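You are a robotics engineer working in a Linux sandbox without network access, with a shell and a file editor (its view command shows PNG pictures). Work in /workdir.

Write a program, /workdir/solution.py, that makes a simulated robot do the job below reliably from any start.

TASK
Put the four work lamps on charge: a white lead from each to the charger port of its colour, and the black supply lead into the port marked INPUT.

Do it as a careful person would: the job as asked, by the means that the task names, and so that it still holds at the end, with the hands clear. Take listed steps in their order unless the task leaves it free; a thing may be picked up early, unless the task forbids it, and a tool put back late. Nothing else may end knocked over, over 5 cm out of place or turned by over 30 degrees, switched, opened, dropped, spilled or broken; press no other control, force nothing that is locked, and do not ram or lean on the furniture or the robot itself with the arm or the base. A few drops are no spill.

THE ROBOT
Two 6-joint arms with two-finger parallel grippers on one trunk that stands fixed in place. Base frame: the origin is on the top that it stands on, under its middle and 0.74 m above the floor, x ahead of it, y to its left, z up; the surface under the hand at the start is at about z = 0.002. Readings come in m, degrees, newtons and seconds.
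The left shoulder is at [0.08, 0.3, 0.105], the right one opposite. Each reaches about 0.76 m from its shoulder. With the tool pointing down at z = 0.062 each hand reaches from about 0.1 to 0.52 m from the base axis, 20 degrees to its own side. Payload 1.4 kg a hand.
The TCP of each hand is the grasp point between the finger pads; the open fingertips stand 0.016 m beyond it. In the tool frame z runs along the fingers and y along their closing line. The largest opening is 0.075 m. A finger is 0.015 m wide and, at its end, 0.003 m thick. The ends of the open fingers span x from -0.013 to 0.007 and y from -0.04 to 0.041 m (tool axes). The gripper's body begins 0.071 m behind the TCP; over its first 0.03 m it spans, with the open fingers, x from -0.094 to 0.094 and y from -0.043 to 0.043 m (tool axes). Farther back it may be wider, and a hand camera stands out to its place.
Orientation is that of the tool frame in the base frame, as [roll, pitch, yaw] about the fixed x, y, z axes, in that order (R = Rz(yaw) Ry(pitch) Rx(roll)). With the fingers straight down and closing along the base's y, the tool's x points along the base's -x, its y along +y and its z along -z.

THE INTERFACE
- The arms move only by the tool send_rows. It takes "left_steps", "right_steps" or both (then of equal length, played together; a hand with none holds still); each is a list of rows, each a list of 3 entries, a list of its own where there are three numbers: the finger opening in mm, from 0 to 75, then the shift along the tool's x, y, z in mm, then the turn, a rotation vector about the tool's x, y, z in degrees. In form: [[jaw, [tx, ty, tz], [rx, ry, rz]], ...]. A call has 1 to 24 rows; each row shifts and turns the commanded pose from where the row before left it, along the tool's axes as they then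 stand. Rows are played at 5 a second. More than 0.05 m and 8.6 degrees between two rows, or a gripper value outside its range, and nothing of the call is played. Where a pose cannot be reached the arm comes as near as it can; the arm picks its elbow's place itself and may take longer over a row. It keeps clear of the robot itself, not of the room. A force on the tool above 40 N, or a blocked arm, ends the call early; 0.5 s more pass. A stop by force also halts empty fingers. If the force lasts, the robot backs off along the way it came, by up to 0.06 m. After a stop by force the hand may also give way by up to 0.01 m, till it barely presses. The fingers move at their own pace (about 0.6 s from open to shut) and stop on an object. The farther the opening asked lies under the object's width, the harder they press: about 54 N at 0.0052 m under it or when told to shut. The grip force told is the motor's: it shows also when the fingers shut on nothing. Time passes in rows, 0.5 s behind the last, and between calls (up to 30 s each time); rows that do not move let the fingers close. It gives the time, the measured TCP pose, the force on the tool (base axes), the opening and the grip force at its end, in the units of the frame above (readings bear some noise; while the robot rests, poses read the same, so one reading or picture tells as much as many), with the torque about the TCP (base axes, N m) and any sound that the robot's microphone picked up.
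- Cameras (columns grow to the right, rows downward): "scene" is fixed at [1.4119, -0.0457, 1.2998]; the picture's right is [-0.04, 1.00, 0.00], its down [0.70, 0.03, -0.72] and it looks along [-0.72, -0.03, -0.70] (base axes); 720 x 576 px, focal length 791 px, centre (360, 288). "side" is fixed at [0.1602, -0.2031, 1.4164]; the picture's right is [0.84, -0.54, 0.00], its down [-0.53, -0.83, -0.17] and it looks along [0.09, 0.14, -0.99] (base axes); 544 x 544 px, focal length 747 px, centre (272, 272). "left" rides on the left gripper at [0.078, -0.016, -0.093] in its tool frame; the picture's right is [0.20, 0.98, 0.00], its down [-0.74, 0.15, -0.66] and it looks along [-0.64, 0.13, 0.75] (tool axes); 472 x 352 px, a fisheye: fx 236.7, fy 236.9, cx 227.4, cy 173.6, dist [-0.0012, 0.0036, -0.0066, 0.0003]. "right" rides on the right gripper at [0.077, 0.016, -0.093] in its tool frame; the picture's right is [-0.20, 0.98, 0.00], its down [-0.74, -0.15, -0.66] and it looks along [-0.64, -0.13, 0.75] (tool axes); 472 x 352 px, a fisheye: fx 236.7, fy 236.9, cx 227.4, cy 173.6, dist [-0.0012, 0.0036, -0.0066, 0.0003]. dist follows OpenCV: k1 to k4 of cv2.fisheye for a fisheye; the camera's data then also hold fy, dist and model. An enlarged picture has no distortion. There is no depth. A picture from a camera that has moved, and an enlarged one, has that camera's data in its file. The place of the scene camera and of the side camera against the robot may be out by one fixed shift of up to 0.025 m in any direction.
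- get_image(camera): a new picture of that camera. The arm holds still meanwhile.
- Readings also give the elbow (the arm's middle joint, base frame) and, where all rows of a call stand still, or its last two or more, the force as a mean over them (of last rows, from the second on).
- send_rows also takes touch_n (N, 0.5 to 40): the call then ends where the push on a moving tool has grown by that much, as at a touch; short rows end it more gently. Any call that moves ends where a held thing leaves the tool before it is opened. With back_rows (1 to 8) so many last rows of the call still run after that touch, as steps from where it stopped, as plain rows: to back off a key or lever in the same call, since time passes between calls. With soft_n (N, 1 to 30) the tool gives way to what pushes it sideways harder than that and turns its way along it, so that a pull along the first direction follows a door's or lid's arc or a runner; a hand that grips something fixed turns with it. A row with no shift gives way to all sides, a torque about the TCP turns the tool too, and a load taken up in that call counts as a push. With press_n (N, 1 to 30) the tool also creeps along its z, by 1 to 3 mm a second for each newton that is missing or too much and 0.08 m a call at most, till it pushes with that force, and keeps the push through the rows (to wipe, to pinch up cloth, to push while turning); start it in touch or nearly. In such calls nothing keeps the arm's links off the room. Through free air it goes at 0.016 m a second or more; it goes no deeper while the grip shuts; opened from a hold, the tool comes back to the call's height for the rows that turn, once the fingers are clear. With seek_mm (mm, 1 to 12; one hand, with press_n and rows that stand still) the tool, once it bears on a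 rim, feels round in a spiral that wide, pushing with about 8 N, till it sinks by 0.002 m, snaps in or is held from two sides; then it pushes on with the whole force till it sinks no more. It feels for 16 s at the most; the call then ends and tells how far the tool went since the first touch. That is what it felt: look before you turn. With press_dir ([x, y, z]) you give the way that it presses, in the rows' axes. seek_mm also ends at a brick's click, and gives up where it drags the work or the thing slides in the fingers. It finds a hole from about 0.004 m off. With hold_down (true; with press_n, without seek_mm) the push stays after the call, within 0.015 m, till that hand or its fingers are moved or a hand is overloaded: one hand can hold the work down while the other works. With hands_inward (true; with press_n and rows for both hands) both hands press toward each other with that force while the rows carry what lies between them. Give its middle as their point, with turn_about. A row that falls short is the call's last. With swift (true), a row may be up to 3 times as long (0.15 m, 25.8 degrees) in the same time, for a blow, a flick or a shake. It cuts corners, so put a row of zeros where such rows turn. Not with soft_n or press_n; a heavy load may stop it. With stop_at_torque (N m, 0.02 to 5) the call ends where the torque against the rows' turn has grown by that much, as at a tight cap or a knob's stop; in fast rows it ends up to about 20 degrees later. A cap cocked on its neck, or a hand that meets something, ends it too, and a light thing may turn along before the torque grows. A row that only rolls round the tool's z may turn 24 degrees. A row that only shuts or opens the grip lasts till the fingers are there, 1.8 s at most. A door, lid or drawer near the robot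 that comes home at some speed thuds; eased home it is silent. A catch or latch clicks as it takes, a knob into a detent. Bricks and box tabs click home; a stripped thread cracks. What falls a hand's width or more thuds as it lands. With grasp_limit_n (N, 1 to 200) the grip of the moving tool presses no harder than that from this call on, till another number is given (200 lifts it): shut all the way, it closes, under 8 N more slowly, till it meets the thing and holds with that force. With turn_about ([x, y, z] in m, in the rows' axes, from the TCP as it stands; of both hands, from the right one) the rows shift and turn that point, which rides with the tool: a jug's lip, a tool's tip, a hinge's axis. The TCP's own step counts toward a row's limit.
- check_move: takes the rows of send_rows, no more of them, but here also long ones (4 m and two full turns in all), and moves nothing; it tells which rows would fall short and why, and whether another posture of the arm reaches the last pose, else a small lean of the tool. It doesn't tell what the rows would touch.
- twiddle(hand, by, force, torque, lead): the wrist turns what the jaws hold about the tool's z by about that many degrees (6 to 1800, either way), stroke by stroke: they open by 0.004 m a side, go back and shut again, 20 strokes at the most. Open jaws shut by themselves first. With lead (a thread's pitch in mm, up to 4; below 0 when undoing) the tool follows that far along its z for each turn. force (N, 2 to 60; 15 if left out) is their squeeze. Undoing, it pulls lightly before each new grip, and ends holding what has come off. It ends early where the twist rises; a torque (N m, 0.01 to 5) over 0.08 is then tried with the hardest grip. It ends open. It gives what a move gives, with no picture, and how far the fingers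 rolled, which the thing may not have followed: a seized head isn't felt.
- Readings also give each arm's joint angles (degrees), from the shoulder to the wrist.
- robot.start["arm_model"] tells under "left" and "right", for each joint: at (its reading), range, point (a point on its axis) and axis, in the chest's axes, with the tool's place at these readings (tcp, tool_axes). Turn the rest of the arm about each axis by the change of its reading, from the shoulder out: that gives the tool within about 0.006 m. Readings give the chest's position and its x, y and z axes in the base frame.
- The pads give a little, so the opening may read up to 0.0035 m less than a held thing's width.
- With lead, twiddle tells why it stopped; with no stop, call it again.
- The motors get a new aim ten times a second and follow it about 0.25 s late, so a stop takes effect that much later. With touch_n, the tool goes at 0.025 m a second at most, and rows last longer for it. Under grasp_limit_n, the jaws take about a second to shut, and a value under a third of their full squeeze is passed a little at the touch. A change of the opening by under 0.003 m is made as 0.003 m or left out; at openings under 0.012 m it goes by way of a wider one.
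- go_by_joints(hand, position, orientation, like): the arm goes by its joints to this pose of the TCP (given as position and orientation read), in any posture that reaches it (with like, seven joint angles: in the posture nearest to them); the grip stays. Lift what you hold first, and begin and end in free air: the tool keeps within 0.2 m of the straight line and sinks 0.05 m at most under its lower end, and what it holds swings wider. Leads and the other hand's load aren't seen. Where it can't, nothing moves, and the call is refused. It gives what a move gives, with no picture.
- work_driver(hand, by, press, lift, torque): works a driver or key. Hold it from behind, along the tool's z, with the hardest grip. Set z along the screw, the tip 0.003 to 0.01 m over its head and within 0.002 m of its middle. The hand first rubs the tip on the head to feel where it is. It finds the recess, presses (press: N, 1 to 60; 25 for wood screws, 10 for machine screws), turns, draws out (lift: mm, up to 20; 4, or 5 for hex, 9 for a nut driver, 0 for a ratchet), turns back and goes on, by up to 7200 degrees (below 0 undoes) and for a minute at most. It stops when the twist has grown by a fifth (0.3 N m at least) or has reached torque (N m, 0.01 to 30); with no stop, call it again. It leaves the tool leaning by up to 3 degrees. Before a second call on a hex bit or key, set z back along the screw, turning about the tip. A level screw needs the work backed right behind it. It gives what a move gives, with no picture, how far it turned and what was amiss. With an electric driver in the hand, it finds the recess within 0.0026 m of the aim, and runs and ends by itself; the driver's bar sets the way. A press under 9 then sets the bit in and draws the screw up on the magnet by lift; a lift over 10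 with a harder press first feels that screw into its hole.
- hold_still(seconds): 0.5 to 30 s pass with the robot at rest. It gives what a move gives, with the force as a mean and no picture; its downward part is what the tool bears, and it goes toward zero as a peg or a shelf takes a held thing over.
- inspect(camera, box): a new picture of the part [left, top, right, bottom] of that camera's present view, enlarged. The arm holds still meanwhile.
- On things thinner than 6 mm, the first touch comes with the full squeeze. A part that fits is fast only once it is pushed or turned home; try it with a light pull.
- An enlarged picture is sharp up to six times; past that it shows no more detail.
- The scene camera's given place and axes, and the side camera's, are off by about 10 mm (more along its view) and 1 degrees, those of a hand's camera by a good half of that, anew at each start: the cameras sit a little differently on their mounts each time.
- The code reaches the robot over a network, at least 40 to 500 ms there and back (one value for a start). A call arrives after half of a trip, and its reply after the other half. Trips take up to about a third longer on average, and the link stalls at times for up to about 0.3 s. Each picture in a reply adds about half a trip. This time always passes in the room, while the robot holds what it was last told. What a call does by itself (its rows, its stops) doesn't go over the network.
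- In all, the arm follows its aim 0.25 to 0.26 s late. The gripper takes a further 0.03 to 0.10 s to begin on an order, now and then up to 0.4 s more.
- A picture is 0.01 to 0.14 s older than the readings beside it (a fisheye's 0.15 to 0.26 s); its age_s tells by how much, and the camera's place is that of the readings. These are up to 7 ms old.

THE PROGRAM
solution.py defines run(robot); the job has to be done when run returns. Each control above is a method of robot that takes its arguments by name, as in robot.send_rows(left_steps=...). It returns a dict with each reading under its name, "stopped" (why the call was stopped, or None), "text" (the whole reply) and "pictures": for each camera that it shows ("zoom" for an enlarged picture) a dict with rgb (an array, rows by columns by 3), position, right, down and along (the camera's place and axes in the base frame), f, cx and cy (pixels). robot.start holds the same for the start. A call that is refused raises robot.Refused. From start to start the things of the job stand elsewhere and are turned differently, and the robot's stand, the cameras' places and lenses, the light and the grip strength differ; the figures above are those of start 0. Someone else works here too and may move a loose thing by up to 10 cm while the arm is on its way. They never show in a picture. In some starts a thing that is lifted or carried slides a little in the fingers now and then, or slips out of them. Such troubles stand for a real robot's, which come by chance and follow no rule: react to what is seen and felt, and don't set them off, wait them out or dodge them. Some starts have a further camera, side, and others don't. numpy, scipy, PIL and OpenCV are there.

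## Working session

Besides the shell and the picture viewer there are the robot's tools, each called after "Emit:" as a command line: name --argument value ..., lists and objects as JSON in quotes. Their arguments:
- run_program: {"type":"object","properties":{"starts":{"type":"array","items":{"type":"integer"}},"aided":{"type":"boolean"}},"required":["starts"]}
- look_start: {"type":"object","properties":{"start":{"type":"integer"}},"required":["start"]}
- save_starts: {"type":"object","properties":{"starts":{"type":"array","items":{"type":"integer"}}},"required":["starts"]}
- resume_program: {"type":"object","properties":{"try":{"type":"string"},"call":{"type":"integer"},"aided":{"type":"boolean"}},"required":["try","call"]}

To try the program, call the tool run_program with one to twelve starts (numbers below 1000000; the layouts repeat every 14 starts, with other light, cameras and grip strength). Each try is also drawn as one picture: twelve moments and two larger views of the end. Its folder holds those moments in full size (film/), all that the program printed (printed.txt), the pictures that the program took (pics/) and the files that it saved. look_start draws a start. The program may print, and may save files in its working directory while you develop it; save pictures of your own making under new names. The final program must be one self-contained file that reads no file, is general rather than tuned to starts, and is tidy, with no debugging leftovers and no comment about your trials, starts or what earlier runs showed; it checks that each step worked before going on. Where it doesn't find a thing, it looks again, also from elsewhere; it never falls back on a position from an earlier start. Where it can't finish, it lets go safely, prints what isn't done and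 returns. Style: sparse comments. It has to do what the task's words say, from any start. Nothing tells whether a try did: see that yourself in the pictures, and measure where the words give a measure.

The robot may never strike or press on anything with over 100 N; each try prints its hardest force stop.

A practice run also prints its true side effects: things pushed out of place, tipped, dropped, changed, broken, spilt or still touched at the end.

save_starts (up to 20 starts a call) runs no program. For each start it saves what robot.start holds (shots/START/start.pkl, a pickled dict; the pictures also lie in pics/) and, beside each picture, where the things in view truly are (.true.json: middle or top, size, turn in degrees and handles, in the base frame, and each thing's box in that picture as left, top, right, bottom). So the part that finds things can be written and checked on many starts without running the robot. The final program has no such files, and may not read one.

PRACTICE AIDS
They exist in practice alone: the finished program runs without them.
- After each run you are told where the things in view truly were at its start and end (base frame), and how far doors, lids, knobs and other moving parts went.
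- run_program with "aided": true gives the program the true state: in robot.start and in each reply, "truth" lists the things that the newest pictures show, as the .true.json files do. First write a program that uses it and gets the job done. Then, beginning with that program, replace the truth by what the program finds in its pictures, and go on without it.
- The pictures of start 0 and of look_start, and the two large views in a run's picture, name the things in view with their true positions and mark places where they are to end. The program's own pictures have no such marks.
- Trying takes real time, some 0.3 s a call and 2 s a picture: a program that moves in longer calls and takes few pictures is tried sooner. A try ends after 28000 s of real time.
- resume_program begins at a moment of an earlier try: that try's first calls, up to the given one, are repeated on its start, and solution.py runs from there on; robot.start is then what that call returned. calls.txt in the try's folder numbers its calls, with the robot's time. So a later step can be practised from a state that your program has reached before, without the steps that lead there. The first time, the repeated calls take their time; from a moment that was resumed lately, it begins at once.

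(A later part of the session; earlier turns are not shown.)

View /workdir/v/a.png

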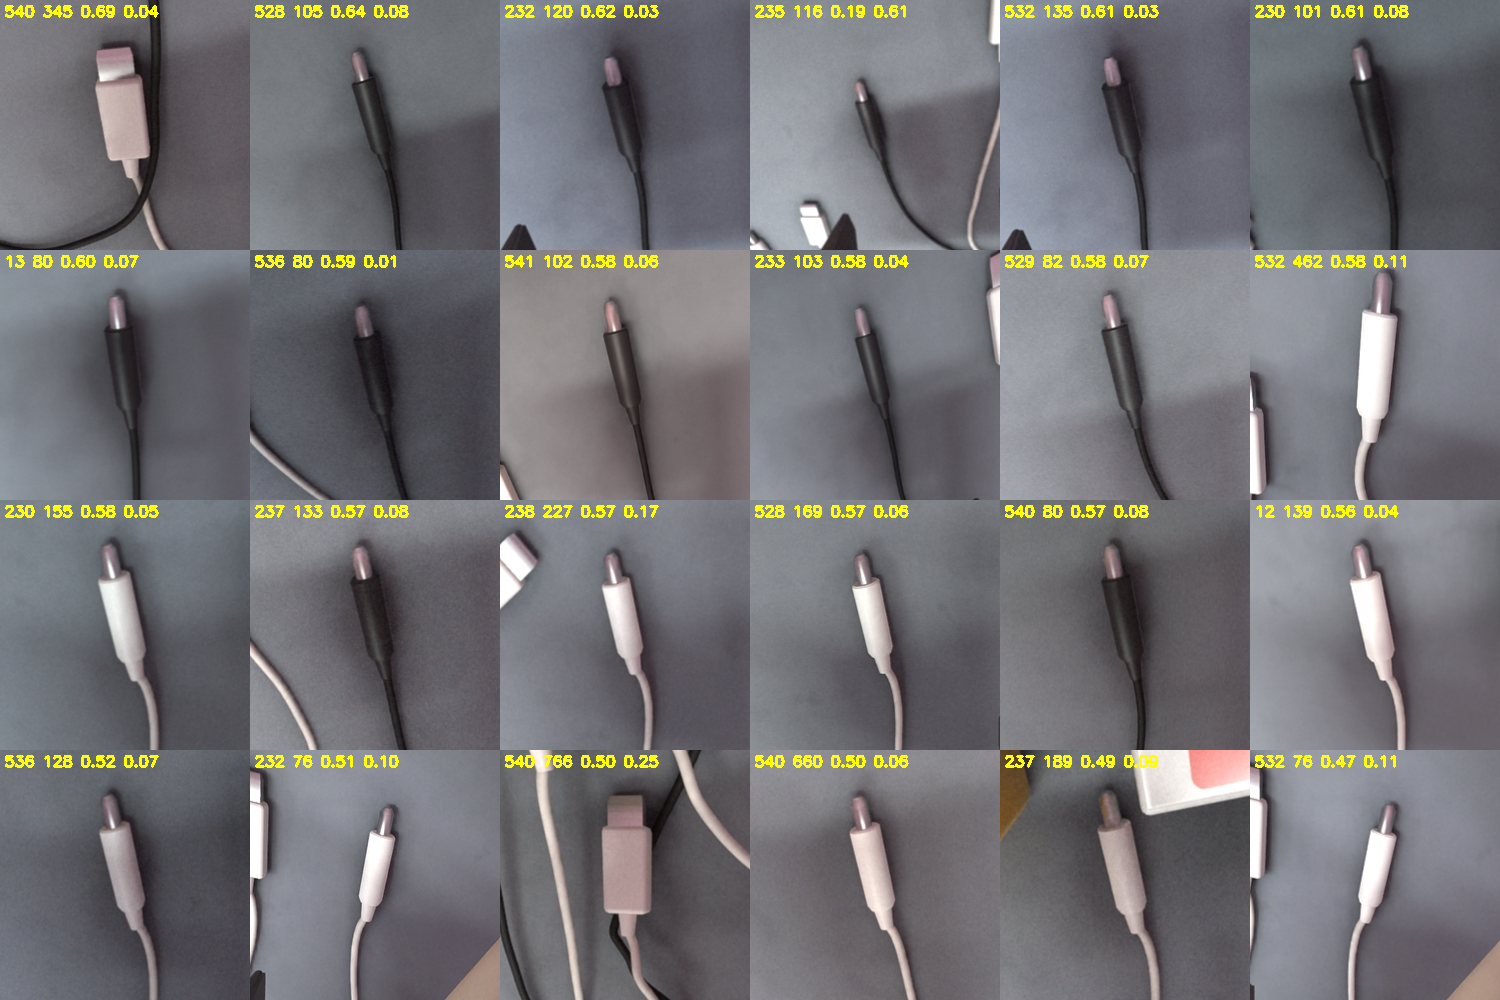

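```bash
cd /workdir && wc -l src/*.py && cat build.py && cat src/p0.py src/p1.py src/p2.py
```

```text
   44 src/p0.py
  109 src/p1.py
  196 src/p2.py
   55 src/p3.py
  236 src/p4.py
  137 src/p5.py
  102 src/p6.py
  247 src/p7.py
  260 src/p8.py
  493 src/p9.py
 1879 total
import glob,sys
args=sys.argv[1:]
s=''.join(open(f).read() for f in sorted(glob.glob('/workdir/src/p*.py')))
for a in args:
    if a=='final': s=''.join(l for l in s.splitlines(True) if not l.rstrip().endswith('#D'))
    elif ':' in a: s=s.replace('REPLAY = None','REPLAY = (%r, %s)'%tuple(a.split(':')))
    else: s+='\n'+open(a).read()
compile(s,'s','exec')
open('/workdir/solution.py','w').write(s.rstrip()+'\n')
import os, pickle, sys, traceback, time  #D
KEPT = []; NOTE = ['']; CLOCK = [0.0, 0]; REPLAY = None; OUT = ['.']  #D
def log(*a, lv=1):  #D
    import numpy as np  #D
    with np.printoptions(precision=2, suppress=True, linewidth=250):  #D
        s = '%6.1f %3d ' % tuple(CLOCK) + ' '.join(('%.3g' % x if isinstance(x, float) else str(x)) for x in a)  #D
    with open(OUT[0] + '/log.txt', 'a') as f: f.write(('   .' if lv > 1 else '') + s + '\n')  #D
def keep(arm, view, pic, box):  #D
    os.makedirs(OUT[0] + '/k', exist_ok=True); n = CLOCK[1]; view.n = n  #D
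    who = '/'.join(f.name for f in traceback.extract_stack()[-5:-2])  #D
    pickle.dump(dict(pose=view.pose, side=arm.side, mount=arm.mount, nominal=arm.nominal, read=arm.read, q=arm.q, gap=arm.gap, box=box, who=who, note=NOTE[0], t=arm.reply['t']), open(OUT[0] + '/k/%03d.pkl' % n, 'wb'))  #D
    log('pic', n, arm.side, who, lv=2)  #D
def untape(path):  #D
    import cv2  #D
    name, given, reply = pickle.load(open(path, 'rb'))  #D
    for p in reply.get('pictures', {}).values(): p['rgb'] = cv2.imdecode(p['rgb'], -1)  #D
    return name, given, reply  #D
class Tape:  #D
    def __init__(self, robot):  #D
        self._robot = robot; self.Refused = robot.Refused; os.makedirs(OUT[0] + '/tape', exist_ok=True); CLOCK[:] = 0.0, -1  #D
        self.start = self._call('start', {})  #D
    def _call(self, name, given):  #D
        import cv2  #D
        CLOCK[1] += 1; n = CLOCK[1]; path = OUT[0] + '/tape/%03d.pkl' % n  #D
        if REPLAY and n <= REPLAY[1]:  #D
            src = '/workdir/runs/%s/tape/%03d.pkl' % (REPLAY[0], n); was, _, reply = untape(src)  #D
            if was != name: raise SystemExit('tape differs at %d: %s, not %s' % (n, was, name))  #D
            if not os.path.lexists(path): os.symlink(os.path.realpath(src), path)  #D
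        else:  #D
            try: reply = self._robot.start if name == 'start' else getattr(self._robot, name)(**given)  #D
            except self.Refused as e: reply = dict(refused=str(e)); log('REFUSED', name, e)  #D
            pics = {k: dict(p, rgb=cv2.imencode('.png', p['rgb'])[1]) for k, p in reply.get('pictures', {}).items()}  #D
            pickle.dump((name, given, dict(reply, pictures=pics)), open(path, 'wb'))  #D
        if 'refused' in reply: raise self.Refused(reply['refused'])  #D
        CLOCK[0] = reply.get('t', CLOCK[0])  #D
        return reply  #D
    def __getattr__(self, name):  #D
        return lambda **given: self._call(name, given)  #D
def S6(x):  #D
    import numpy as np  #D
    return np.r_[np.degrees(x[:3]), x[3:] * 1000]  #D
def P3(M):  #D
    import numpy as np  #D
    return '(%.0f %.0f %.0f, %.0f)' % (*(M[:3, 3] * 1000), np.degrees(np.arctan2(M[1, 0], M[0, 0])))  #D
"""Plugs the four work lamps and the supply lead into the charger."""
import contextlib
import functools
import itertools
import math

import cv2
import numpy as np
from scipy import ndimage, optimize, sparse
from scipy.sparse import csgraph
from scipy.spatial.transform import Rotation

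MM = 1e-3
TABLE_Z, TOP_Z = 2 * MM, 54 * MM
DOWN = np.diag([-1.0, 1.0, -1.0])
EX, EY, EZ = np.eye(3)


# ---------------------------------------------------------------- geometry

def rotv(v):
    return cv2.Rodrigues(np.asarray(v, float))[0]


def logr(R):
    return Rotation.from_matrix(R).as_rotvec()


def yawed(angle):
    return rotv(EZ * angle)


def frame(R=np.eye(3), p=(0, 0, 0)):
    M = np.eye(4)
    M[:3, :3], M[:3, 3] = R, p
    return M


def shift(x=0.0, y=0.0, z=0.0):
    return frame(p=(x, y, z))


def inv(M):
    return frame(M[:3, :3].T, -M[:3, :3].T @ M[:3, 3])


def apply(M, P):
    return np.asarray(P, float) @ M[:3, :3].T + M[:3, 3]


def nudge(M, x):
    """M turned by x[:3] and shifted by x[3:] in its own axes."""
    return M @ frame(rotv(x[:3]), x[3:])


def offset(A, B):
    D = inv(A) @ B
    return np.r_[logr(D[:3, :3]), D[:3, 3]]


def heading(M):
    return np.arctan2(M[1, 0], M[0, 0])


def level(M, z):
    return frame(yawed(heading(M)), (M[0, 3], M[1, 3], z))


def unit(v):
    v = np.asarray(v, float)
    return v / (np.linalg.norm(v, axis=-1, keepdims=True) + 1e-12)


def dist(a, b):
    return np.linalg.norm(np.asarray(a) - np.asarray(b), axis=-1)


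def wrap(a):
    return (a + np.pi) % (2 * np.pi) - np.pi


def line(a, b, n):
    """n samples of a straight edge given in mm: rows of point and direction."""
    a, b = np.array(a, float) * MM, np.array(b, float) * MM
    s = (np.arange(n)[:, None] + 0.5) / n
    return np.hstack([a + s * (b - a), np.tile(unit(b - a), (n, 1))])


def within(polygon, points, margin=0.0):
    """Whether points lie in a convex polygon, as cv2.convexHull orders it."""
    inside = True
    for corner, side in zip(polygon, unit(np.roll(polygon, -1, 0) - polygon)):
        inside = inside & (side[0] * (points[..., 1] - corner[1]) - side[1] * (points[..., 0] - corner[0]) > -margin)
    return inside


def patch(M, x, y, z=0.0):
    """Corners of a rectangle of a frame, given by its ranges in mm."""
    return apply(M, np.array([(a, b, z) for a in x for b in y]) * MM)


def block(M, x, y, z):
    return np.vstack([patch(M, x, y, height) for height in z])


def down_at(x, y, z, yaw=0.0):
    return frame(yawed(yaw) @ DOWN, (x, y, z))


# ---------------------------------------------------------------- pictures

def told_pose(pic):
    axes = np.array([pic["right"], pic["down"], pic["along"]], float).T
    return frame(Rotation.from_matrix(axes).as_matrix(), pic["position"])


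class Lens:
    """Chooses boxes in a fisheye picture; an enlargement shows the square round a box's undistorted corners."""

    def __init__(self, pic):
        rows, cols = np.shape(pic["rgb"])[:2]
        u, half, top, tall = np.meshgrid(np.arange(40, cols - 39, 6), np.arange(30, cols // 2, 5),
                                         np.arange(0, rows // 2, 6), (0.25, 0.6, 1.0))
        boxes = np.stack([u - half, top, u + half, top + 2 * half * tall], -1).reshape(-1, 4).astype(int)
        d = (boxes[:, [[0, 1], [2, 1], [0, 3], [2, 3]]] - (pic["cx"], pic["cy"])) / pic["f"]
        angle = np.linalg.norm(d, axis=-1, keepdims=True) + 1e-9
        valid = (angle.max((1, 2)) < 1.04) & (boxes[:, 0] >= 0) & (boxes[:, 2] <= cols) & (boxes[:, 3] <= rows)
        flat = (d / angle * np.tan(angle))[valid]
        self.boxes, self.middle = boxes[valid], (flat.max(1) + flat.min(1)) / 2
        self.half = (flat.max(1) - flat.min(1)).max(1) / 2

    def box(self, P):
        flat = P[:, :2] / np.maximum(P[:, 2:], 0.3 * np.linalg.norm(P, axis=1, keepdims=True))
        beyond = np.abs(flat - self.middle[:, None]).max(-1) - 0.97 * self.half[:, None]
        return self.boxes[np.argmin(self.half + 12 * np.clip(beyond, 0, None).mean(1))].tolist()


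class View:
    """An enlarged picture; pose is the camera's place in the base frame."""

    def __init__(self, pic, pose):
        self.rgb = np.asarray(pic["rgb"])[..., :3].astype(np.float32)
        self.f = float(pic["f"])
        self.c = np.array([pic["cx"], pic["cy"]], float) - 0.5
        self.pose = pose
        self.size = np.array(self.rgb.shape[1::-1])
        self.smooth = cv2.GaussianBlur(self.rgb, (0, 0), 0.8)
        self.covers = []

    def slopes(self):
        """Colour gradients with soft shading taken out, in percent of the brightness."""
        broad = cv2.GaussianBlur(self.rgb, (0, 0), 3.5)
        fine = (self.smooth - 0.7 * broad).astype(np.float32)
        return [np.gradient(fine, axis=k) * 100 / (broad.mean(2, keepdims=True) + 30) for k in (1, 0)]

    def project(self, P):
        return self.c + self.f * P[..., :2] / np.maximum(P[..., 2:], 1e-3)

    def inside(self, uv, margin=2):
        return ((uv >= margin) & (uv <= self.size - 1 - margin)).all(-1)

    def sees(self, P):
        """Whether points in the camera's frame are in the picture and clear of the fingers."""
        seen = self.inside(self.project(P)) & (P[..., 2] > 0.01)
        for cover in self.covers:
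            seen &= ~within(cover, P[..., :2] / np.maximum(P[..., 2:], 1e-3), 0.003)
        return seen

    def hide(self, corners):
        """Leaves out what lies behind a solid with these corners in the base frame."""
        P = apply(inv(self.pose), corners)
        self.covers.append(cv2.convexHull((P[:, :2] / np.maximum(P[:, 2:], 0.02)).astype(np.float32))[:, 0])

    def sample(self, uv, img=None):
        img = self.smooth if img is None else img
        m = uv.reshape(-1, uv.shape[-2], 2).astype(np.float32)
        out = cv2.remap(img, m, None, cv2.INTER_LINEAR, borderMode=cv2.BORDER_REPLICATE)
        return out.reshape(uv.shape[:-1] + img.shape[2:])

    def trace(self, M, edges):
        """Pixels and picture normals of edge samples whose frame lies at M in the camera's."""
        uv = self.project(apply(M, edges[:, :3]))
        t = unit(self.project(apply(M, edges[:, :3] + 1e-4 * edges[:, 3:6])) - uv)
        return uv, t[:, ::-1] * [1, -1]

    def search(self, uv, normal, reach, strength):
        """Finds the best step along each normal; strength scores the colour gradients."""
        s = np.arange(-reach - 1.0, reach + 1.1, 0.5)
        along = normal[:, ::-1] * [-1, 1]
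        pts = uv[:, None] + s[:, None] * normal[:, None]
        prof = sum(self.sample(pts + k * along[:, None]) for k in (-2, -1, 0, 1, 2)) / 5
        score = strength(prof[:, 2:] - prof[:, :-2]) * 100 / (prof.mean((1, 2))[:, None] + 30)
        s = s[1:-1]
        peak = (score[:, 1:-1] >= score[:, :-2]) & (score[:, 1:-1] > score[:, 2:])
        merit = np.sqrt(np.clip(score[:, 1:-1], 0, None)) * peak / (1 + (s[1:-1] / reach) ** 2)
        k, i = merit.argmax(1) + 1, np.arange(len(uv))
        a, b, c = score[i, k - 1], score[i, k], score[i, k + 1]
        d = s[k] + 0.25 * (a - c) / np.minimum(a - 2 * b + c, -1e-6)
        found = uv + np.clip(d, -reach, reach)[:, None] * normal
        return found, np.where(self.inside(found, 3) & (merit.max(1) > 0), b, 0.0)


def fit_edges(M, parts, reaches, prior, bleed=0.5):
    """Fits a pose in the camera's frame to edges; gives the pose and each sample's error in pixels.

    parts(M) lists (view, edges, strength). Blur shifts edges, so each part may swell by about bleed pixels."""
    steps = np.eye(6) * 1e-6
    for reach in reaches:
        hits = []
        for view, edges, strength in parts(M):
            edges = edges[view.sees(apply(M, edges[:, :3]))]
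            if len(edges):
                uv, normal = view.trace(M, edges)
                hits.append((view, edges[:, :3], normal, *view.search(uv, normal, reach, strength)))
        if not hits:
            return M, np.full(1, np.inf)
        trust = np.clip(np.concatenate([hit[4] for hit in hits]) / 3 - 0.3, 0, 1)
        member = np.repeat(np.eye(len(hits)), [len(hit[1]) for hit in hits], 0)
        scale, swell = max(0.5, reach / 5), np.zeros(len(hits))

        def errors(M):
            pixels = [((view.project(apply(M, P)) - found) * normal).sum(1) for view, P, normal, found, _ in hits]
            return np.concatenate([np.concatenate(pixels) + member @ swell, prior(M), swell / bleed])

        for _ in range(4):
            r = errors(M)
            J = np.array([(errors(nudge(M, step)) - r) * 1e6 for step in steps]).T
            pad = np.zeros((len(r) - len(trust) - len(hits), len(hits)))
            J = np.hstack([J, np.vstack([member, pad, np.eye(len(hits)) / bleed])])
            w = np.ones(len(r))
            w[:len(trust)] = trust / (scale ** 2 + r[:len(trust)] ** 2)
            x = -np.linalg.solve(J.T @ (J * w[:, None]), J.T @ (r * w))
            M, swell = nudge(M, x[:6]), swell + x[6:]
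    return M, np.where(trust > 0.2, np.abs(errors(M)[:len(trust)]), np.inf)


def vote(view, M, edges, moves):
    """Of many small moves of a pose, the one that lays the edges best on sharp steps, and its score."""
    edges = edges[view.sees(apply(M, edges[:, :3]))]
    if not len(edges):
        return M, 0.0
    P, normal = edges[:, :3], view.trace(M, edges)[1]
    uv = view.project(apply(M, P + moves[:, None, 3:] + np.cross(moves[:, None, :3], P)))
    gradient = sum(view.sample(uv, slope) * normal[:, k, None] for k, slope in enumerate(view.slopes))
    score = np.sqrt(np.minimum(differs(gradient), 12)).mean(1)
    return nudge(M, moves[score.argmax()]), float(score.max())


def brighter(gradient):
    return gradient.mean(-1)


def differs(gradient):
    grey = gradient.mean(-1)
    return np.sqrt(grey ** 2 + 2 * ((gradient - grey[..., None]) ** 2).sum(-1))


class Map:
    """A picture laid onto a level plane; rows run along x, columns along y."""

    def __init__(self, view, x, y, z, cell):
        grid = np.meshgrid(np.arange(x[0], x[1], cell), np.arange(y[0], y[1], cell), indexing="ij")
        self.points, self.cell = np.stack([*grid, np.full_like(grid[0], z)], -1), cell
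        P = apply(inv(view.pose), self.points)
        self.rgb, self.seen = view.sample(view.project(P), view.rgb), view.sees(P)
        self.tone = np.log(self.rgb.mean(2) + 12)
        self.vivid = (self.rgb.max(2) - self.rgb.min(2)) / (self.rgb.max(2) + 20)

    def sweep(self, layers, angles, score, apart):
        """Best places and headings by score(box); box gives a layer's mean over a patch (mm) and its share seen."""
        rows, cols = self.seen.shape
        size = int(np.hypot(rows, cols)) + 2
        seen = self.seen.astype(np.float32)
        best, facing = np.full((rows, cols), -np.inf, np.float32), np.zeros((rows, cols))
        for angle in angles:
            A = cv2.getRotationMatrix2D(((cols - 1) / 2, (rows - 1) / 2), -np.degrees(angle), 1)
            A[:, 2] += (size - cols) / 2, (size - rows) / 2
            turned = [cv2.warpAffine(layer * seen, A, (size, size)) for layer in [*layers, seen]]
            memory = {}

            def mean(k, shape):
                if (k, shape) not in memory:
                    memory[k, shape] = cv2.blur(turned[k], shape, borderType=cv2.BORDER_CONSTANT)
                return memory[k, shape]

            def box(k, x, y, length, width):
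                shape = tuple(2 * int(v * MM / self.cell / 2) + 1 for v in (width, length))
                B = A + [[0, 0, y * MM / self.cell], [0, 0, x * MM / self.cell]]
                total, share = (cv2.warpAffine(mean(i, shape), B, (cols, rows), flags=cv2.WARP_INVERSE_MAP | 1)
                                for i in (k, len(layers)))
                return total / np.maximum(share, 1e-3), share

            value = score(box)
            facing[value > best] = angle
            best = np.maximum(best, value)
        peaks = np.argwhere((best == ndimage.maximum_filter(best, 2 * int(apart / self.cell) + 1)) & (best > 0))
        found = [(float(best[i, j]), frame(yawed(facing[i, j]), self.points[i, j])) for i, j in peaks]
        return sorted(found, key=lambda f: -f[0])


def around(p, radius):
    return (p[0] - radius, p[0] + radius), (p[1] - radius, p[1] + radius)
```

```bash
cd /workdir && cat src/p7.py src/p8.py
```

```text
# ---------------------------------------------------------------- arms

JOINTS = [0, 1, 3, 4, 5, 6]
STIFFNESS = np.array([80, 80, 80, 10, 10, 10.0])
SAFE_Z = 0.082


class Stuck(Exception):
    """A step could not be done."""


class Arm:
    """Poses are given in the base frame; tilt and lift correct what the motors read."""

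    def __init__(self, robot, side):
        self.robot, self.side = robot, side
        model, chest = robot.start["arm_model"][side], np.array(robot.start["chest position"])
        self.home = np.radians(model["at"])[JOINTS]
        self.limits = np.radians(model["range"])[JOINTS]
        self.points = np.array(model["point"])[JOINTS] + chest
        self.axes = unit(np.array(model["axis"])[JOINTS])
        self.rest = frame(Rotation.from_matrix(np.array(model["tool_axes"]).T).as_matrix(), model["tcp"] + chest)
        self.rising = np.radians([0.3, 0.85, 0.6, 0.55, 0.55, 0.7])
        self.falling = -np.radians([0.3, 1.15, 1.0, 0.6, 0.55, 0.7])
        self.tilt, self.lift = np.eye(3), 0.0
        self.jaw, self.adrift, self.heard = 75.0, False, ""
        self.take(robot.start)
        self.command, self.park = self.read.copy(), self.read.copy()
        self.lens = Lens(robot.start["pictures"][side])
        self.mount = self.nominal = inv(self.read) @ told_pose(robot.start["pictures"][side])

    def take(self, reply):
        side = self.side
        self.read = frame(Rotation.from_euler("xyz", reply[side + "_orientation"], degrees=True).as_matrix(),
                          reply[side + "_position"])
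        self.q = self.solve(self.read, np.radians(reply[side + "_joint angles"])[JOINTS])[0]
        self.gap, self.force = reply[side + "_finger_gap"], np.array(reply[side + "_ft_force"])
        self.reply = reply

    @property
    def pose(self):
        return frame(self.tilt @ self.read[:3, :3], self.read[:3, 3] + EZ * self.lift)

    def trim(self, view, top):
        """Corrects the readings, and the view, by a lamp's or the charger's level top; gives its corrected pose."""
        before = self.pose
        self.tilt = rotv(np.cross(top[:3, 2], EZ)) @ self.tilt
        self.lift += TOP_Z - (self.pose @ inv(before) @ top)[2, 3]
        view.pose = self.pose @ inv(before) @ view.pose
        log("trim", self.side, np.degrees(logr(self.tilt)), self.lift / MM, lv=2)  #D
        return self.pose @ inv(before) @ top

    def forward(self, q):
        M, points, axes = np.eye(4), [], []
        for point, axis, turn in zip(self.points, self.axes, q - self.home):
            points.append(apply(M, point))
            axes.append(M[:3, :3] @ axis)
            R = rotv(axis * turn)
            M = M @ frame(R, point - R @ point)
        M, axes = M @ self.rest, np.array(axes)
        return M, np.vstack([np.cross(axes, M[:3, 3] - points).T, axes.T])

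    def solve(self, M, q):
        q, scale = q.copy(), np.array([1, 1, 1, 0.2, 0.2, 0.2])
        for _ in range(40):
            at, J = self.forward(q)
            e = np.r_[M[:3, 3] - at[:3, 3], logr(M[:3, :3] @ at[:3, :3].T)] * scale
            if np.abs(e).max() < 2e-6:
                break
            J = J * scale[:, None]
            step = np.linalg.solve(J.T @ J + 1e-5 * np.eye(6), J.T @ e)
            q += step * min(1, 0.3 / np.abs(step).max())
        return q, np.abs(e).max()

    def joints(self, M, q=None):
        read = frame(self.tilt.T @ M[:3, :3], M[:3, 3] - EZ * self.lift)
        return self.solve(read, self.q if q is None else q)

    def reaches(self, M, spare=0.012):
        """Whether the pose, and one a little farther out, lie inside the joints' ranges."""
        out = unit((M[:3, 3] - self.points[0]) * [1, 1, 0]) * spare
        for target in (M, shift(*out) @ M):
            q, miss = self.joints(target, self.home)
            if miss > 1e-4 or (q < self.limits[:, 0] + 0.02).any() or (q > self.limits[:, 1] - 0.02).any():
                return False
        return True

    def leant(self, M):
        """The pose with the fingers leaning outward as little as brings it in reach, or None."""
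        axis = np.cross(unit((M[:3, 3] - self.points[0]) * [1, 1, 0]), EZ)
        poses = (frame(rotv(axis * angle) @ M[:3, :3], M[:3, 3]) for angle in np.arange(0, 0.55, 0.03))
        return next((pose for pose in poses if self.reaches(pose, 0.004)), None)

    def eased(self, M):
        pose = self.leant(M)
        return M if pose is None else pose

    def rows(self, poses):
        rows, at = [], self.command
        for M in poses:
            move, turn = M[:3, 3] - at[:3, 3], logr(M[:3, :3] @ at[:3, :3].T)
            n = int(max(np.linalg.norm(move) / 0.048, np.linalg.norm(turn) / 0.145)) + 1
            R = at[:3, :3]
            for _ in range(n):
                rows.append([float(self.jaw), (R.T @ move / n / MM).tolist(), np.degrees(R.T @ turn / n).tolist()])
                R = rotv(turn / n) @ R
            at = M
        return rows

    def allows(self, qs):
        """Whether the arm's own checks let these commands through."""
        rows = self.rows([self.forward(q)[0] for q in qs])
        text = self.robot.check_move(**{self.side + "_steps": rows[:24]})["text"]
        if "fall short" in text: log("short", text)  #D
        return "fall short" not in text

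    def send(self, poses):
        """Plays the commands; tells whether all of them were let through."""
        rows, self.command, self.heard, whole = self.rows(poses), poses[-1], "", True
        for i in range(0, len(rows), 24):
            self.take(self.robot.send_rows(**{self.side + "_steps": rows[i:i + 24]}))
            self.heard += str(self.reply.get("heard", ""))
            if "heard" in self.reply: log("heard", self.reply["heard"])  #D
            if self.reply["stopped"] or "out of reach" in self.reply["text"]: log("STOPPED", self.side, self.reply["stopped"], [k[40:] + str(v) for k, v in self.reply.items() if "reach" in k], self.force, self.gap)  #D
            if self.reply["stopped"]:
                self.command = self.read.copy()
                self.adrift |= "now the measured" not in str(self.reply["stopped"])
                return False
            if "out of reach" in self.reply["text"]:
                self.adrift, whole = True, False
        return whole

    def drive(self, qs):
        return self.send([self.forward(q)[0] for q in qs])

    def relax(self):
        self.drive([self.q + (self.rising + self.falling) / 2] * 2)

    def rise(self, z=SAFE_Z):
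        """Goes straight up into free air; after a hard push or a stop it sets the commanded pose anew there."""
        if self.pose[2, 3] < z - 0.008:
            self.move(self.eased(shift(z=z - self.pose[2, 3]) @ self.pose), free=False)
        if self.adrift:
            pose = shift(z=0.008) @ self.read
            angles = Rotation.from_matrix(pose[:3, :3]).as_euler("xyz", degrees=True).tolist()
            with contextlib.suppress(self.robot.Refused):
                self.take(self.robot.go_by_joints(hand=self.side, position=pose[:3, 3].tolist(), orientation=angles,
                                                  like=self.reply[self.side + "_joint angles"]))
                self.command, self.adrift = pose, False

    def travel(self, M):
        """Goes to a pose by way of a height that clears everything on the table."""
        self.rise()
        over = shift(z=max(0.0, SAFE_Z - M[2, 3])) @ M
        if abs(wrap(heading(M) - heading(self.pose))) > 2:
            self.move(down_at(*self.pose[:3, 3]))
        self.move(self.eased(over), self.eased(M))

    def leaning(self, M, force, point):
        """The command under which the soft joints rest at a pose while a point of it pushes with this force."""
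        q = self.joints(M)[0]
        J = self.forward(q)[1]
        torque = J.T @ np.r_[force, np.cross(point - M[:3, 3], force)]
        return q + (self.rising + self.falling) / 2 + torque / STIFFNESS

    def bear(self, M, force, point):
        """Pushes like that, unless the command would come too near the robot's body or a joint's end."""
        now, goal = self.solve(self.command, self.q)[0], self.leaning(M, force, point)
        steps = int(np.abs(goal - now).max() / 0.1) + 1
        qs = [now + (goal - now) * k / steps for k in range(1, steps + 1)]
        if np.linalg.norm(force) > 9 and not self.allows(qs + [self.leaning(M, force + 0.7 * unit(force), point)]):
            return False
        self.drive(qs + [goal] * 2)
        return True

    def path(self, stops, step):
        """Joint angles along straight lines through the stops."""
        at, qs = self.pose, [self.q]
        for M in stops:
            if len(qs) > 1 and np.allclose(M, at):
                continue
            move, turn = M[:3, 3] - at[:3, 3], logr(M[:3, :3] @ at[:3, :3].T)
            n = int(max(np.linalg.norm(move) / step, np.linalg.norm(turn) / (4 * step))) + 1
            for k in np.arange(1, n + 1) / n:
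                q, miss = self.joints(frame(rotv(turn * k) @ at[:3, :3], at[:3, 3] + move * k), qs[-1])
                if miss > 0.004:
                    raise Stuck("a pose is out of reach")
                qs.append(np.clip(q, self.limits[:, 0] + 0.02, self.limits[:, 1] - 0.02))
            at = M
        return qs

    def lead(self, qs):
        """The path's commands: each joint is led by its friction, on the side that it moves to."""
        middle, band = (self.rising + self.falling) / 2, (self.rising - self.falling) / 2
        side, out = np.zeros(6), []
        for a, b in zip(qs, qs[1:]):
            side = np.where(np.abs(b - a) > [6e-4, 6e-4, 6e-4, 1e-3, 1e-3, 3e-3], np.sign(b - a), side)
            out.append(b + middle + band * side)
        return out, side

    def move(self, *stops, step=0.03, free=True):
        """Goes through the stops and comes to rest; in free air it learns the joints' friction."""
        qs = self.path(stops, step)
        commands, side = self.lead(qs)
        whole = self.drive(commands + commands[-1:] * 2 + [qs[-1] + (self.rising + self.falling) / 2])
        miss = dist(self.pose[:3, 3], stops[-1][:3, 3])
        self.adrift |= free and miss > 0.015
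        if not whole and (self.reply["stopped"] or miss > 0.008):
            raise Stuck("a move was cut short")
        if free and whole:
            short = np.clip(qs[-1] - self.q, -0.006, 0.006) * np.where(np.abs(qs[-1] - qs[0]) > 0.005, 0.7, 0.35)
            self.rising = np.clip(self.rising + short * (side > 0), -0.01, 0.05)
            self.falling = np.clip(self.falling + short * (side < 0), -0.05, 0.01)
        log("move", self.side, stops[-1][:3, 3] / MM, "err", (self.pose[:3, 3] - stops[-1][:3, 3]) / MM, np.degrees(self.q - qs[-1]), np.degrees(qs[-1] - qs[0]), lv=2)  #D

    def grip(self, jaw):
        self.jaw = jaw
        self.send([self.command] * 2)

    def calibrate(self):
        """Finds where the hand's camera truly sits."""
        side, best = np.sign(self.park[1, 3]), 0.0
        for x, y in ((0.33, 0.2), (0.3, 0.1), (0.3, 0.26)):
            self.travel(down_at(x, side * y, SAFE_Z))
            shots = []
            for jaw in (66, 20):
                self.grip(jaw)
                shots.append((self.look(patch(self.pose, (-25, 18), (-48, 48), 10)), self.gap))
            mount, quality = find_mount(shots, self.nominal)
            log("mount", self.side, S6(offset(self.nominal, mount)), quality)  #D
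            if quality > best:
                self.mount, best = mount, quality
            if best > 0.85:
                break
        self.jaw = 75

    def look(self, points):
        """An enlarged picture that shows these points of the base frame, as far as the camera can."""
        camera = self.pose @ self.mount
        box = self.lens.box(apply(inv(camera), points))
        pic = self.robot.inspect(camera=self.side, box=box)["pictures"]["zoom"]
        view = View(pic, camera)
        view.covers = finger_covers(self.mount, self.gap)
        keep(self, view, pic, box)  #D
        return view


# ---------------------------------------------------------------- knowing the table

class Lamp:
    def __init__(self, colour, pose):
        self.colour, self.pose, self.backed = colour, pose, None


class Port:
    """A socket on a lamp, or on the charger at y mm from its middle."""

    def __init__(self, name, kind, holder, y=None, lamp=None):
        self.name, self.kind, self.holder, self.y, self.lamp = name, kind, holder, y, lamp
        self.plug, self.failures = None, 0

    @property
    def pose(self):
        return self.holder.pose @ (LAMP_PORT if self.y is None else shift(y=self.y * MM) @ CHARGER_PORT)

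    def plug_at(self, depth, y=0.0, z=0.0):
        """The pose of a plug whose tip is so many mm inside."""
        return self.pose @ shift(depth * MM - SHAPES[self.kind].reach, y * MM, z * MM)


class Charger:
    def __init__(self, pose, colours):
        self.pose, self.colours = pose, colours


class Table:
    """What is known of the things on the table, and the looking that keeps it true."""

    def __init__(self, robot):
        self.arms = {side: Arm(robot, side) for side in ("right", "left")}
        self.busy = None
        self.charger, self.lamps, self.rails, self.ports = None, {}, {}, []
        self.plugs, self.stale = [], True

    def use(self, side):
        """Gives an arm, with the other one out of its way."""
        if self.busy and self.busy.side != side:
            self.busy.travel(self.busy.park)
        self.busy = self.arms[side]
        return self.busy

    def side_of(self, pose):
        return "left" if pose[1, 3] > self.charger.pose[1, 3] else "right"

    def overview(self, side, x, y, z=0.15, yaw=0.0):
        """A wide picture from above, and the ranges of x and y that it covers."""
        arm = self.use(side)
        arm.jaw = 75
        arm.travel(down_at(x, y, z, yaw))
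        ground = frame(yawed(yaw), (x, y + 0.02 * np.sign(arm.park[1, 3]), 0))
        view = arm.look(patch(ground, (-85, 140), (-125, 125), 10))
        corners = patch(ground, (-100, 180), (-170, 170))
        return arm, view, tuple(zip(corners.min(0)[:2], corners.max(0)[:2]))

    def find_the_charger(self):
        for side, x, y in (("right", 0.26, -0.15), ("right", 0.24, -0.07), ("right", 0.28, -0.23),
                           ("right", 0.21, -0.15), ("left", 0.26, 0.05), ("left", 0.26, 0.2), ("right", 0.26, -0.35)):
            arm, view, area = self.overview(side, x, y, 0.14)
            pose, colours = find_charger(view, label_rows(view, *area, 4))
            if colours:
                self.charger = Charger(arm.trim(view, pose), colours)
                log("charger", P3(self.charger.pose), colours)  #D
                return
        raise Stuck("the charger was not found")

    def find_the_lamps(self):
        """Looks along the row, then behind and in front of it, until all lamps and both rails are known."""
        middle = self.charger.pose[1, 3]
        row = [(side, x, middle + sign * y, 0.15, 0.0) for x, spacing in ((0.22, (0.15, 0.29)), (0.25, (0.22, 0.35)))
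               for side, sign in (("right", -1), ("left", 1)) for y in spacing]
        behind = [(side, x, sign * y, 0.15, -1.1 * sign) for x, y in ((0.12, 0.07), (0.15, 0.12))
                  for side, sign in (("left", 1), ("right", -1))]
        front = [("left" if y > 0 else "right", 0.31, y, 0.15, 0.0) for y in middle + np.arange(0.35, -0.36, -0.14)]
        for stand in row[:4] + behind[:1] + row[4:] + behind[1:] + front:
            arm, view, area = self.overview(*stand)
            found = find_lamps(view, *area)
            if found:
                before = view.pose
                arm.trim(view, min((pose for _, pose in found), key=lambda M: dist(M[:3, 3], before[:3, 3])))
            for colour, pose in found:
                lamp = self.lamps.setdefault(colour, Lamp(colour, None))
                if lamp.pose is None:
                    lamp.pose = level(view.pose @ inv(before) @ pose, TOP_Z)
                    log("lamp", colour, P3(lamp.pose))  #D
            if arm.side not in self.rails and stand in row:
                self.note_rail(arm.side, view)
            known = [lamp.colour for lamp in self.lamps.values() if lamp.pose is not None]
            if set(known) >= set(self.charger.colours) and len(self.rails) == 2:
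                return
        raise Stuck("not all lamps and rails were found")

    def note_rail(self, side, view):
        x, y = self.charger.pose[:2, 3]
        sign = 1 if side == "left" else -1
        rail = find_rail(view, (x - 0.12, x), sorted((y + sign * 0.09, y + sign * 0.45)))
        if rail:
            front, inner = rail[0], rail[1 if sign > 0 else 2]
            if view.sees(apply(inv(view.pose), (front - 0.008, inner - sign * 0.012, RAIL_Z))):
                self.rails[side] = (front, inner)
                log("rail", side, np.array(rail) / MM)  #D

    def sight(self, arm, holder, y=0, trim=False):
        """Measures a lamp, or the charger round its port at y, from where the arm stands."""
        for wide in (0, 25):
            if holder is self.charger:
                span = max(-84, y - 84) - wide, min(84, y + 84) + wide
                view = arm.look(patch(holder.pose, (-14 - wide, 14 + wide), span))
                x, middle = holder.pose[:2, 3]
                rows = label_rows(view, (x - 0.05, x + 0.05), (middle - 0.12, middle + 0.12), 2)
                pose = find_charger(view, itertools.chain([holder.pose], rows), holder.colours)[0]
            else:
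                view = arm.look(patch(holder.pose, (-36 - wide, 36 + wide), (-46 - wide, 46 + wide)))
                pose = fit_lamp(view, holder.pose)
                if pose is None:
                    pose = dict(find_lamps(view, *around(holder.pose[:3, 3], 0.1))).get(holder.colour)
            if pose is not None:
                holder.pose = arm.trim(view, pose) if trim else pose
                return
        raise Stuck("it is not to be seen where it stood")

    def visit(self, lamp):
        """Looks at a lamp from close by, and searches for it if it is gone; gives the arm that is there."""
        for _ in range(2):
            arm = self.use(self.side_of(lamp.pose))
            x, y = lamp.pose[:2, 3]
            arm.jaw = 75
            if x > self.rails[arm.side][0]:
                arm.travel(down_at(x + 0.045, y, 0.1))
            else:
                arm.travel(shift(z=0.055) @ self.lamp_grip(arm, lamp.pose))
            try:
                self.sight(arm, lamp, trim=True)
                log("visit", lamp.colour, P3(lamp.pose))  #D
                return arm
            except Stuck:
                last, lamp.pose = lamp.pose, None
                try:
                    self.find_the_lamps()
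                finally:
                    lamp.pose = last if lamp.pose is None else lamp.pose
        raise Stuck(f"the {lamp.colour} lamp cannot be made out")

    @staticmethod
    def lamp_grip(arm, pose, aside=0.0):
        """The fingers lie on its front and back, with their tips above the height of a rail."""
        yaw = heading(pose) - np.sign(arm.park[1, 3]) * np.pi / 2
        return down_at(*pose[:2, 3], RAIL_Z + 4 * MM + TIP_Z, yaw) @ shift(aside)

    def solids(self):
        solids = [block(self.charger.pose, (-70, 13), (-85, 85), (-52, 0))]
        return solids + [block(lamp.pose, (-35, 35), (-42, 42), (-52, 0)) for lamp in self.lamps.values()]

    def plugs_in(self, view, x, y, kinds=tuple(SHAPES)):
        """The loose plugs in a picture, without what only looks like one on a lamp, the charger or a port."""
        found, covers = find_plugs(view, x, y, kinds), list(view.covers)
        for solid in self.solids() + [block(port.pose, (-34, 0), (-15, 15), (-4, 4)) for port in self.ports if port.plug]:
            view.hide(solid)
        found = [plug for plug in found if view.sees(apply(inv(view.pose) @ plug.pose, (-20 * MM, 0, 0)))]
        view.covers = covers
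        return found

    def loose(self):
        if self.stale:
            self.stale = False
            self.scan()
        return [plug for plug in self.plugs if all(port.plug is not plug for port in self.ports)]

    def scan(self):
        """Finds all loose plugs, and by their cords which of them belong together."""
        wanted = {kind: sum(port.kind == kind and not port.plug for port in self.ports) for kind in SHAPES}
        low, high = self.rails["right"][1] - 0.18, self.rails["left"][1] + 0.17
        sightings, gaps, same = [], {}, {}
        for x, z, ys in ((0.3, 0.15, np.linspace(low, high, 7)), (0.22, 0.15, np.linspace(high, low, 6)),
                         (0.36, 0.12, np.linspace(low - 0.05, high + 0.05, 8))):
            for y in ys:
                _, view, area = self.overview("left" if y > 0 else "right", x, y, z)
                found = self.plugs_in(view, *area)
                log("scan", int(y / MM), *("%s %s %.2f" % (p.kind, P3(p.pose), p.merit) for p in found), lv=2)  #D
                sightings += [(plug, view) for plug in found]
                if {"round", "flat"} <= {plug.kind for plug in found}:
                    gaps.update(cord_gaps(view, [plug for plug in found if plug.kind != "black"]))
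                same = merged(sightings)
                best = [plug for kind in SHAPES for plug in
                        [p for p in dict.fromkeys(same.values()) if p.kind == kind][:wanted[kind]]]
                sure = len(best) == sum(wanted.values()) and all(plug.merit > LIKELY + 0.06 for plug in best)
                if sure and x != 0.3:
                    break
            if sure:
                break
        known = self.recognise(best)
        self.pair([(known.get(same[a]), known.get(same[b]), gap) for (a, b), gap in gaps.items()])
        for p in self.loose(): log("plug", p.kind, P3(p.pose), p.merit, P3(p.mate.pose) if p.mate else "")  #D

    def recognise(self, found):
        """Tells which known plug each found one is, taking it that as few as possible have moved."""
        known = {plug: plug for plug in found}
        for kind in SHAPES:
            old, new = ([plug for plug in plugs if plug.kind == kind] for plugs in (self.loose(), found))
            for a, b in matches(old, new, lambda a, b: np.sqrt(max(dist(a.place, b.place), 0.015))):
                a.pose, a.merit, known[b] = b.pose, b.merit, a
        self.plugs += [plug for plug in found if known[plug] is plug]
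        return known

    def pair(self, gaps):
        loose = self.loose()
        free = [plug for plug in loose if plug.mate is None or plug.mate in loose]

        def cost(a, b):
            gap = min([gap for c, d, gap in gaps if (c, d) == (a, b)] + [110])
            return gap + 500 * dist(a.place, b.place) + 20 * dist(a.pose[:2, 0], b.pose[:2, 0]) - 60 * (a.mate is b)

        pairs = matches(*([plug for plug in free if plug.kind == kind] for kind in ("round", "flat")), cost)
        log("pair", [round(cost(a, b)) for a, b in pairs])  #D
        for plug in free:
            plug.mate = None
        for a, b in pairs:
            a.mate, b.mate = b, a

    def socket(self, lamp):
        return next(port for port in self.ports if port.holder is lamp)

    def refind(self, arm, plug):
        """Looks at a plug from above; if it is no longer near where it lay, all plugs are searched anew."""
        others = [other for other in self.loose() if other.kind == plug.kind and other is not plug]
        yaw = np.clip(wrap(heading(plug.pose) - np.pi), -0.6, 0.6)
        arm.jaw = 75
        for dx, dy, radius in ((0.02, 0, 60), (0.05, 0, 60), (0.03, 0.025, 90)):
            arm.travel(down_at(*plug.place, SAFE_Z, yaw) @ shift(-dx, dy))
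            view = arm.look(patch(shift(*plug.place), (-radius, radius), (-radius, radius), 7))
            kinds = ["black"] if plug.kind == "black" else ["flat", "round"]
            for seen in self.plugs_in(view, *around(plug.place, (radius + 15) * MM), kinds):
                limit = min([(radius - 20) * MM] + [dist(seen.place, other.place) for other in others])
                if seen.kind == plug.kind and dist(seen.place, plug.place) < limit:
                    log("refind", plug.kind, P3(plug.pose), "->", P3(seen.pose), seen.merit)  #D
                    plug.pose = seen.pose
                    return
        self.stale = True
        raise Stuck("a plug is not where it lay")


def matches(these, those, cost):
    table = np.reshape([cost(a, b) for a in these for b in those], (len(these), len(those)))
    return [(these[i], those[j]) for i, j in zip(*optimize.linear_sum_assignment(table))]


def merged(sightings):
    """Maps each sighting of a plug to the best sighting of the same plug, best first."""
    same, best = {}, []
    for plug, view in sorted(sightings, key=lambda s: -s[0].merit - 0.12 * (s[0].kind == "flat")):
        twins = [other for other, seen_in in best if seen_in is not view
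                 and dist(other.place, plug.place) < (0.042 if other.kind == plug.kind else 0.018)]
        same[plug] = twins[0] if twins else plug
        if not twins:
            best.append((plug, view))
    return same
```

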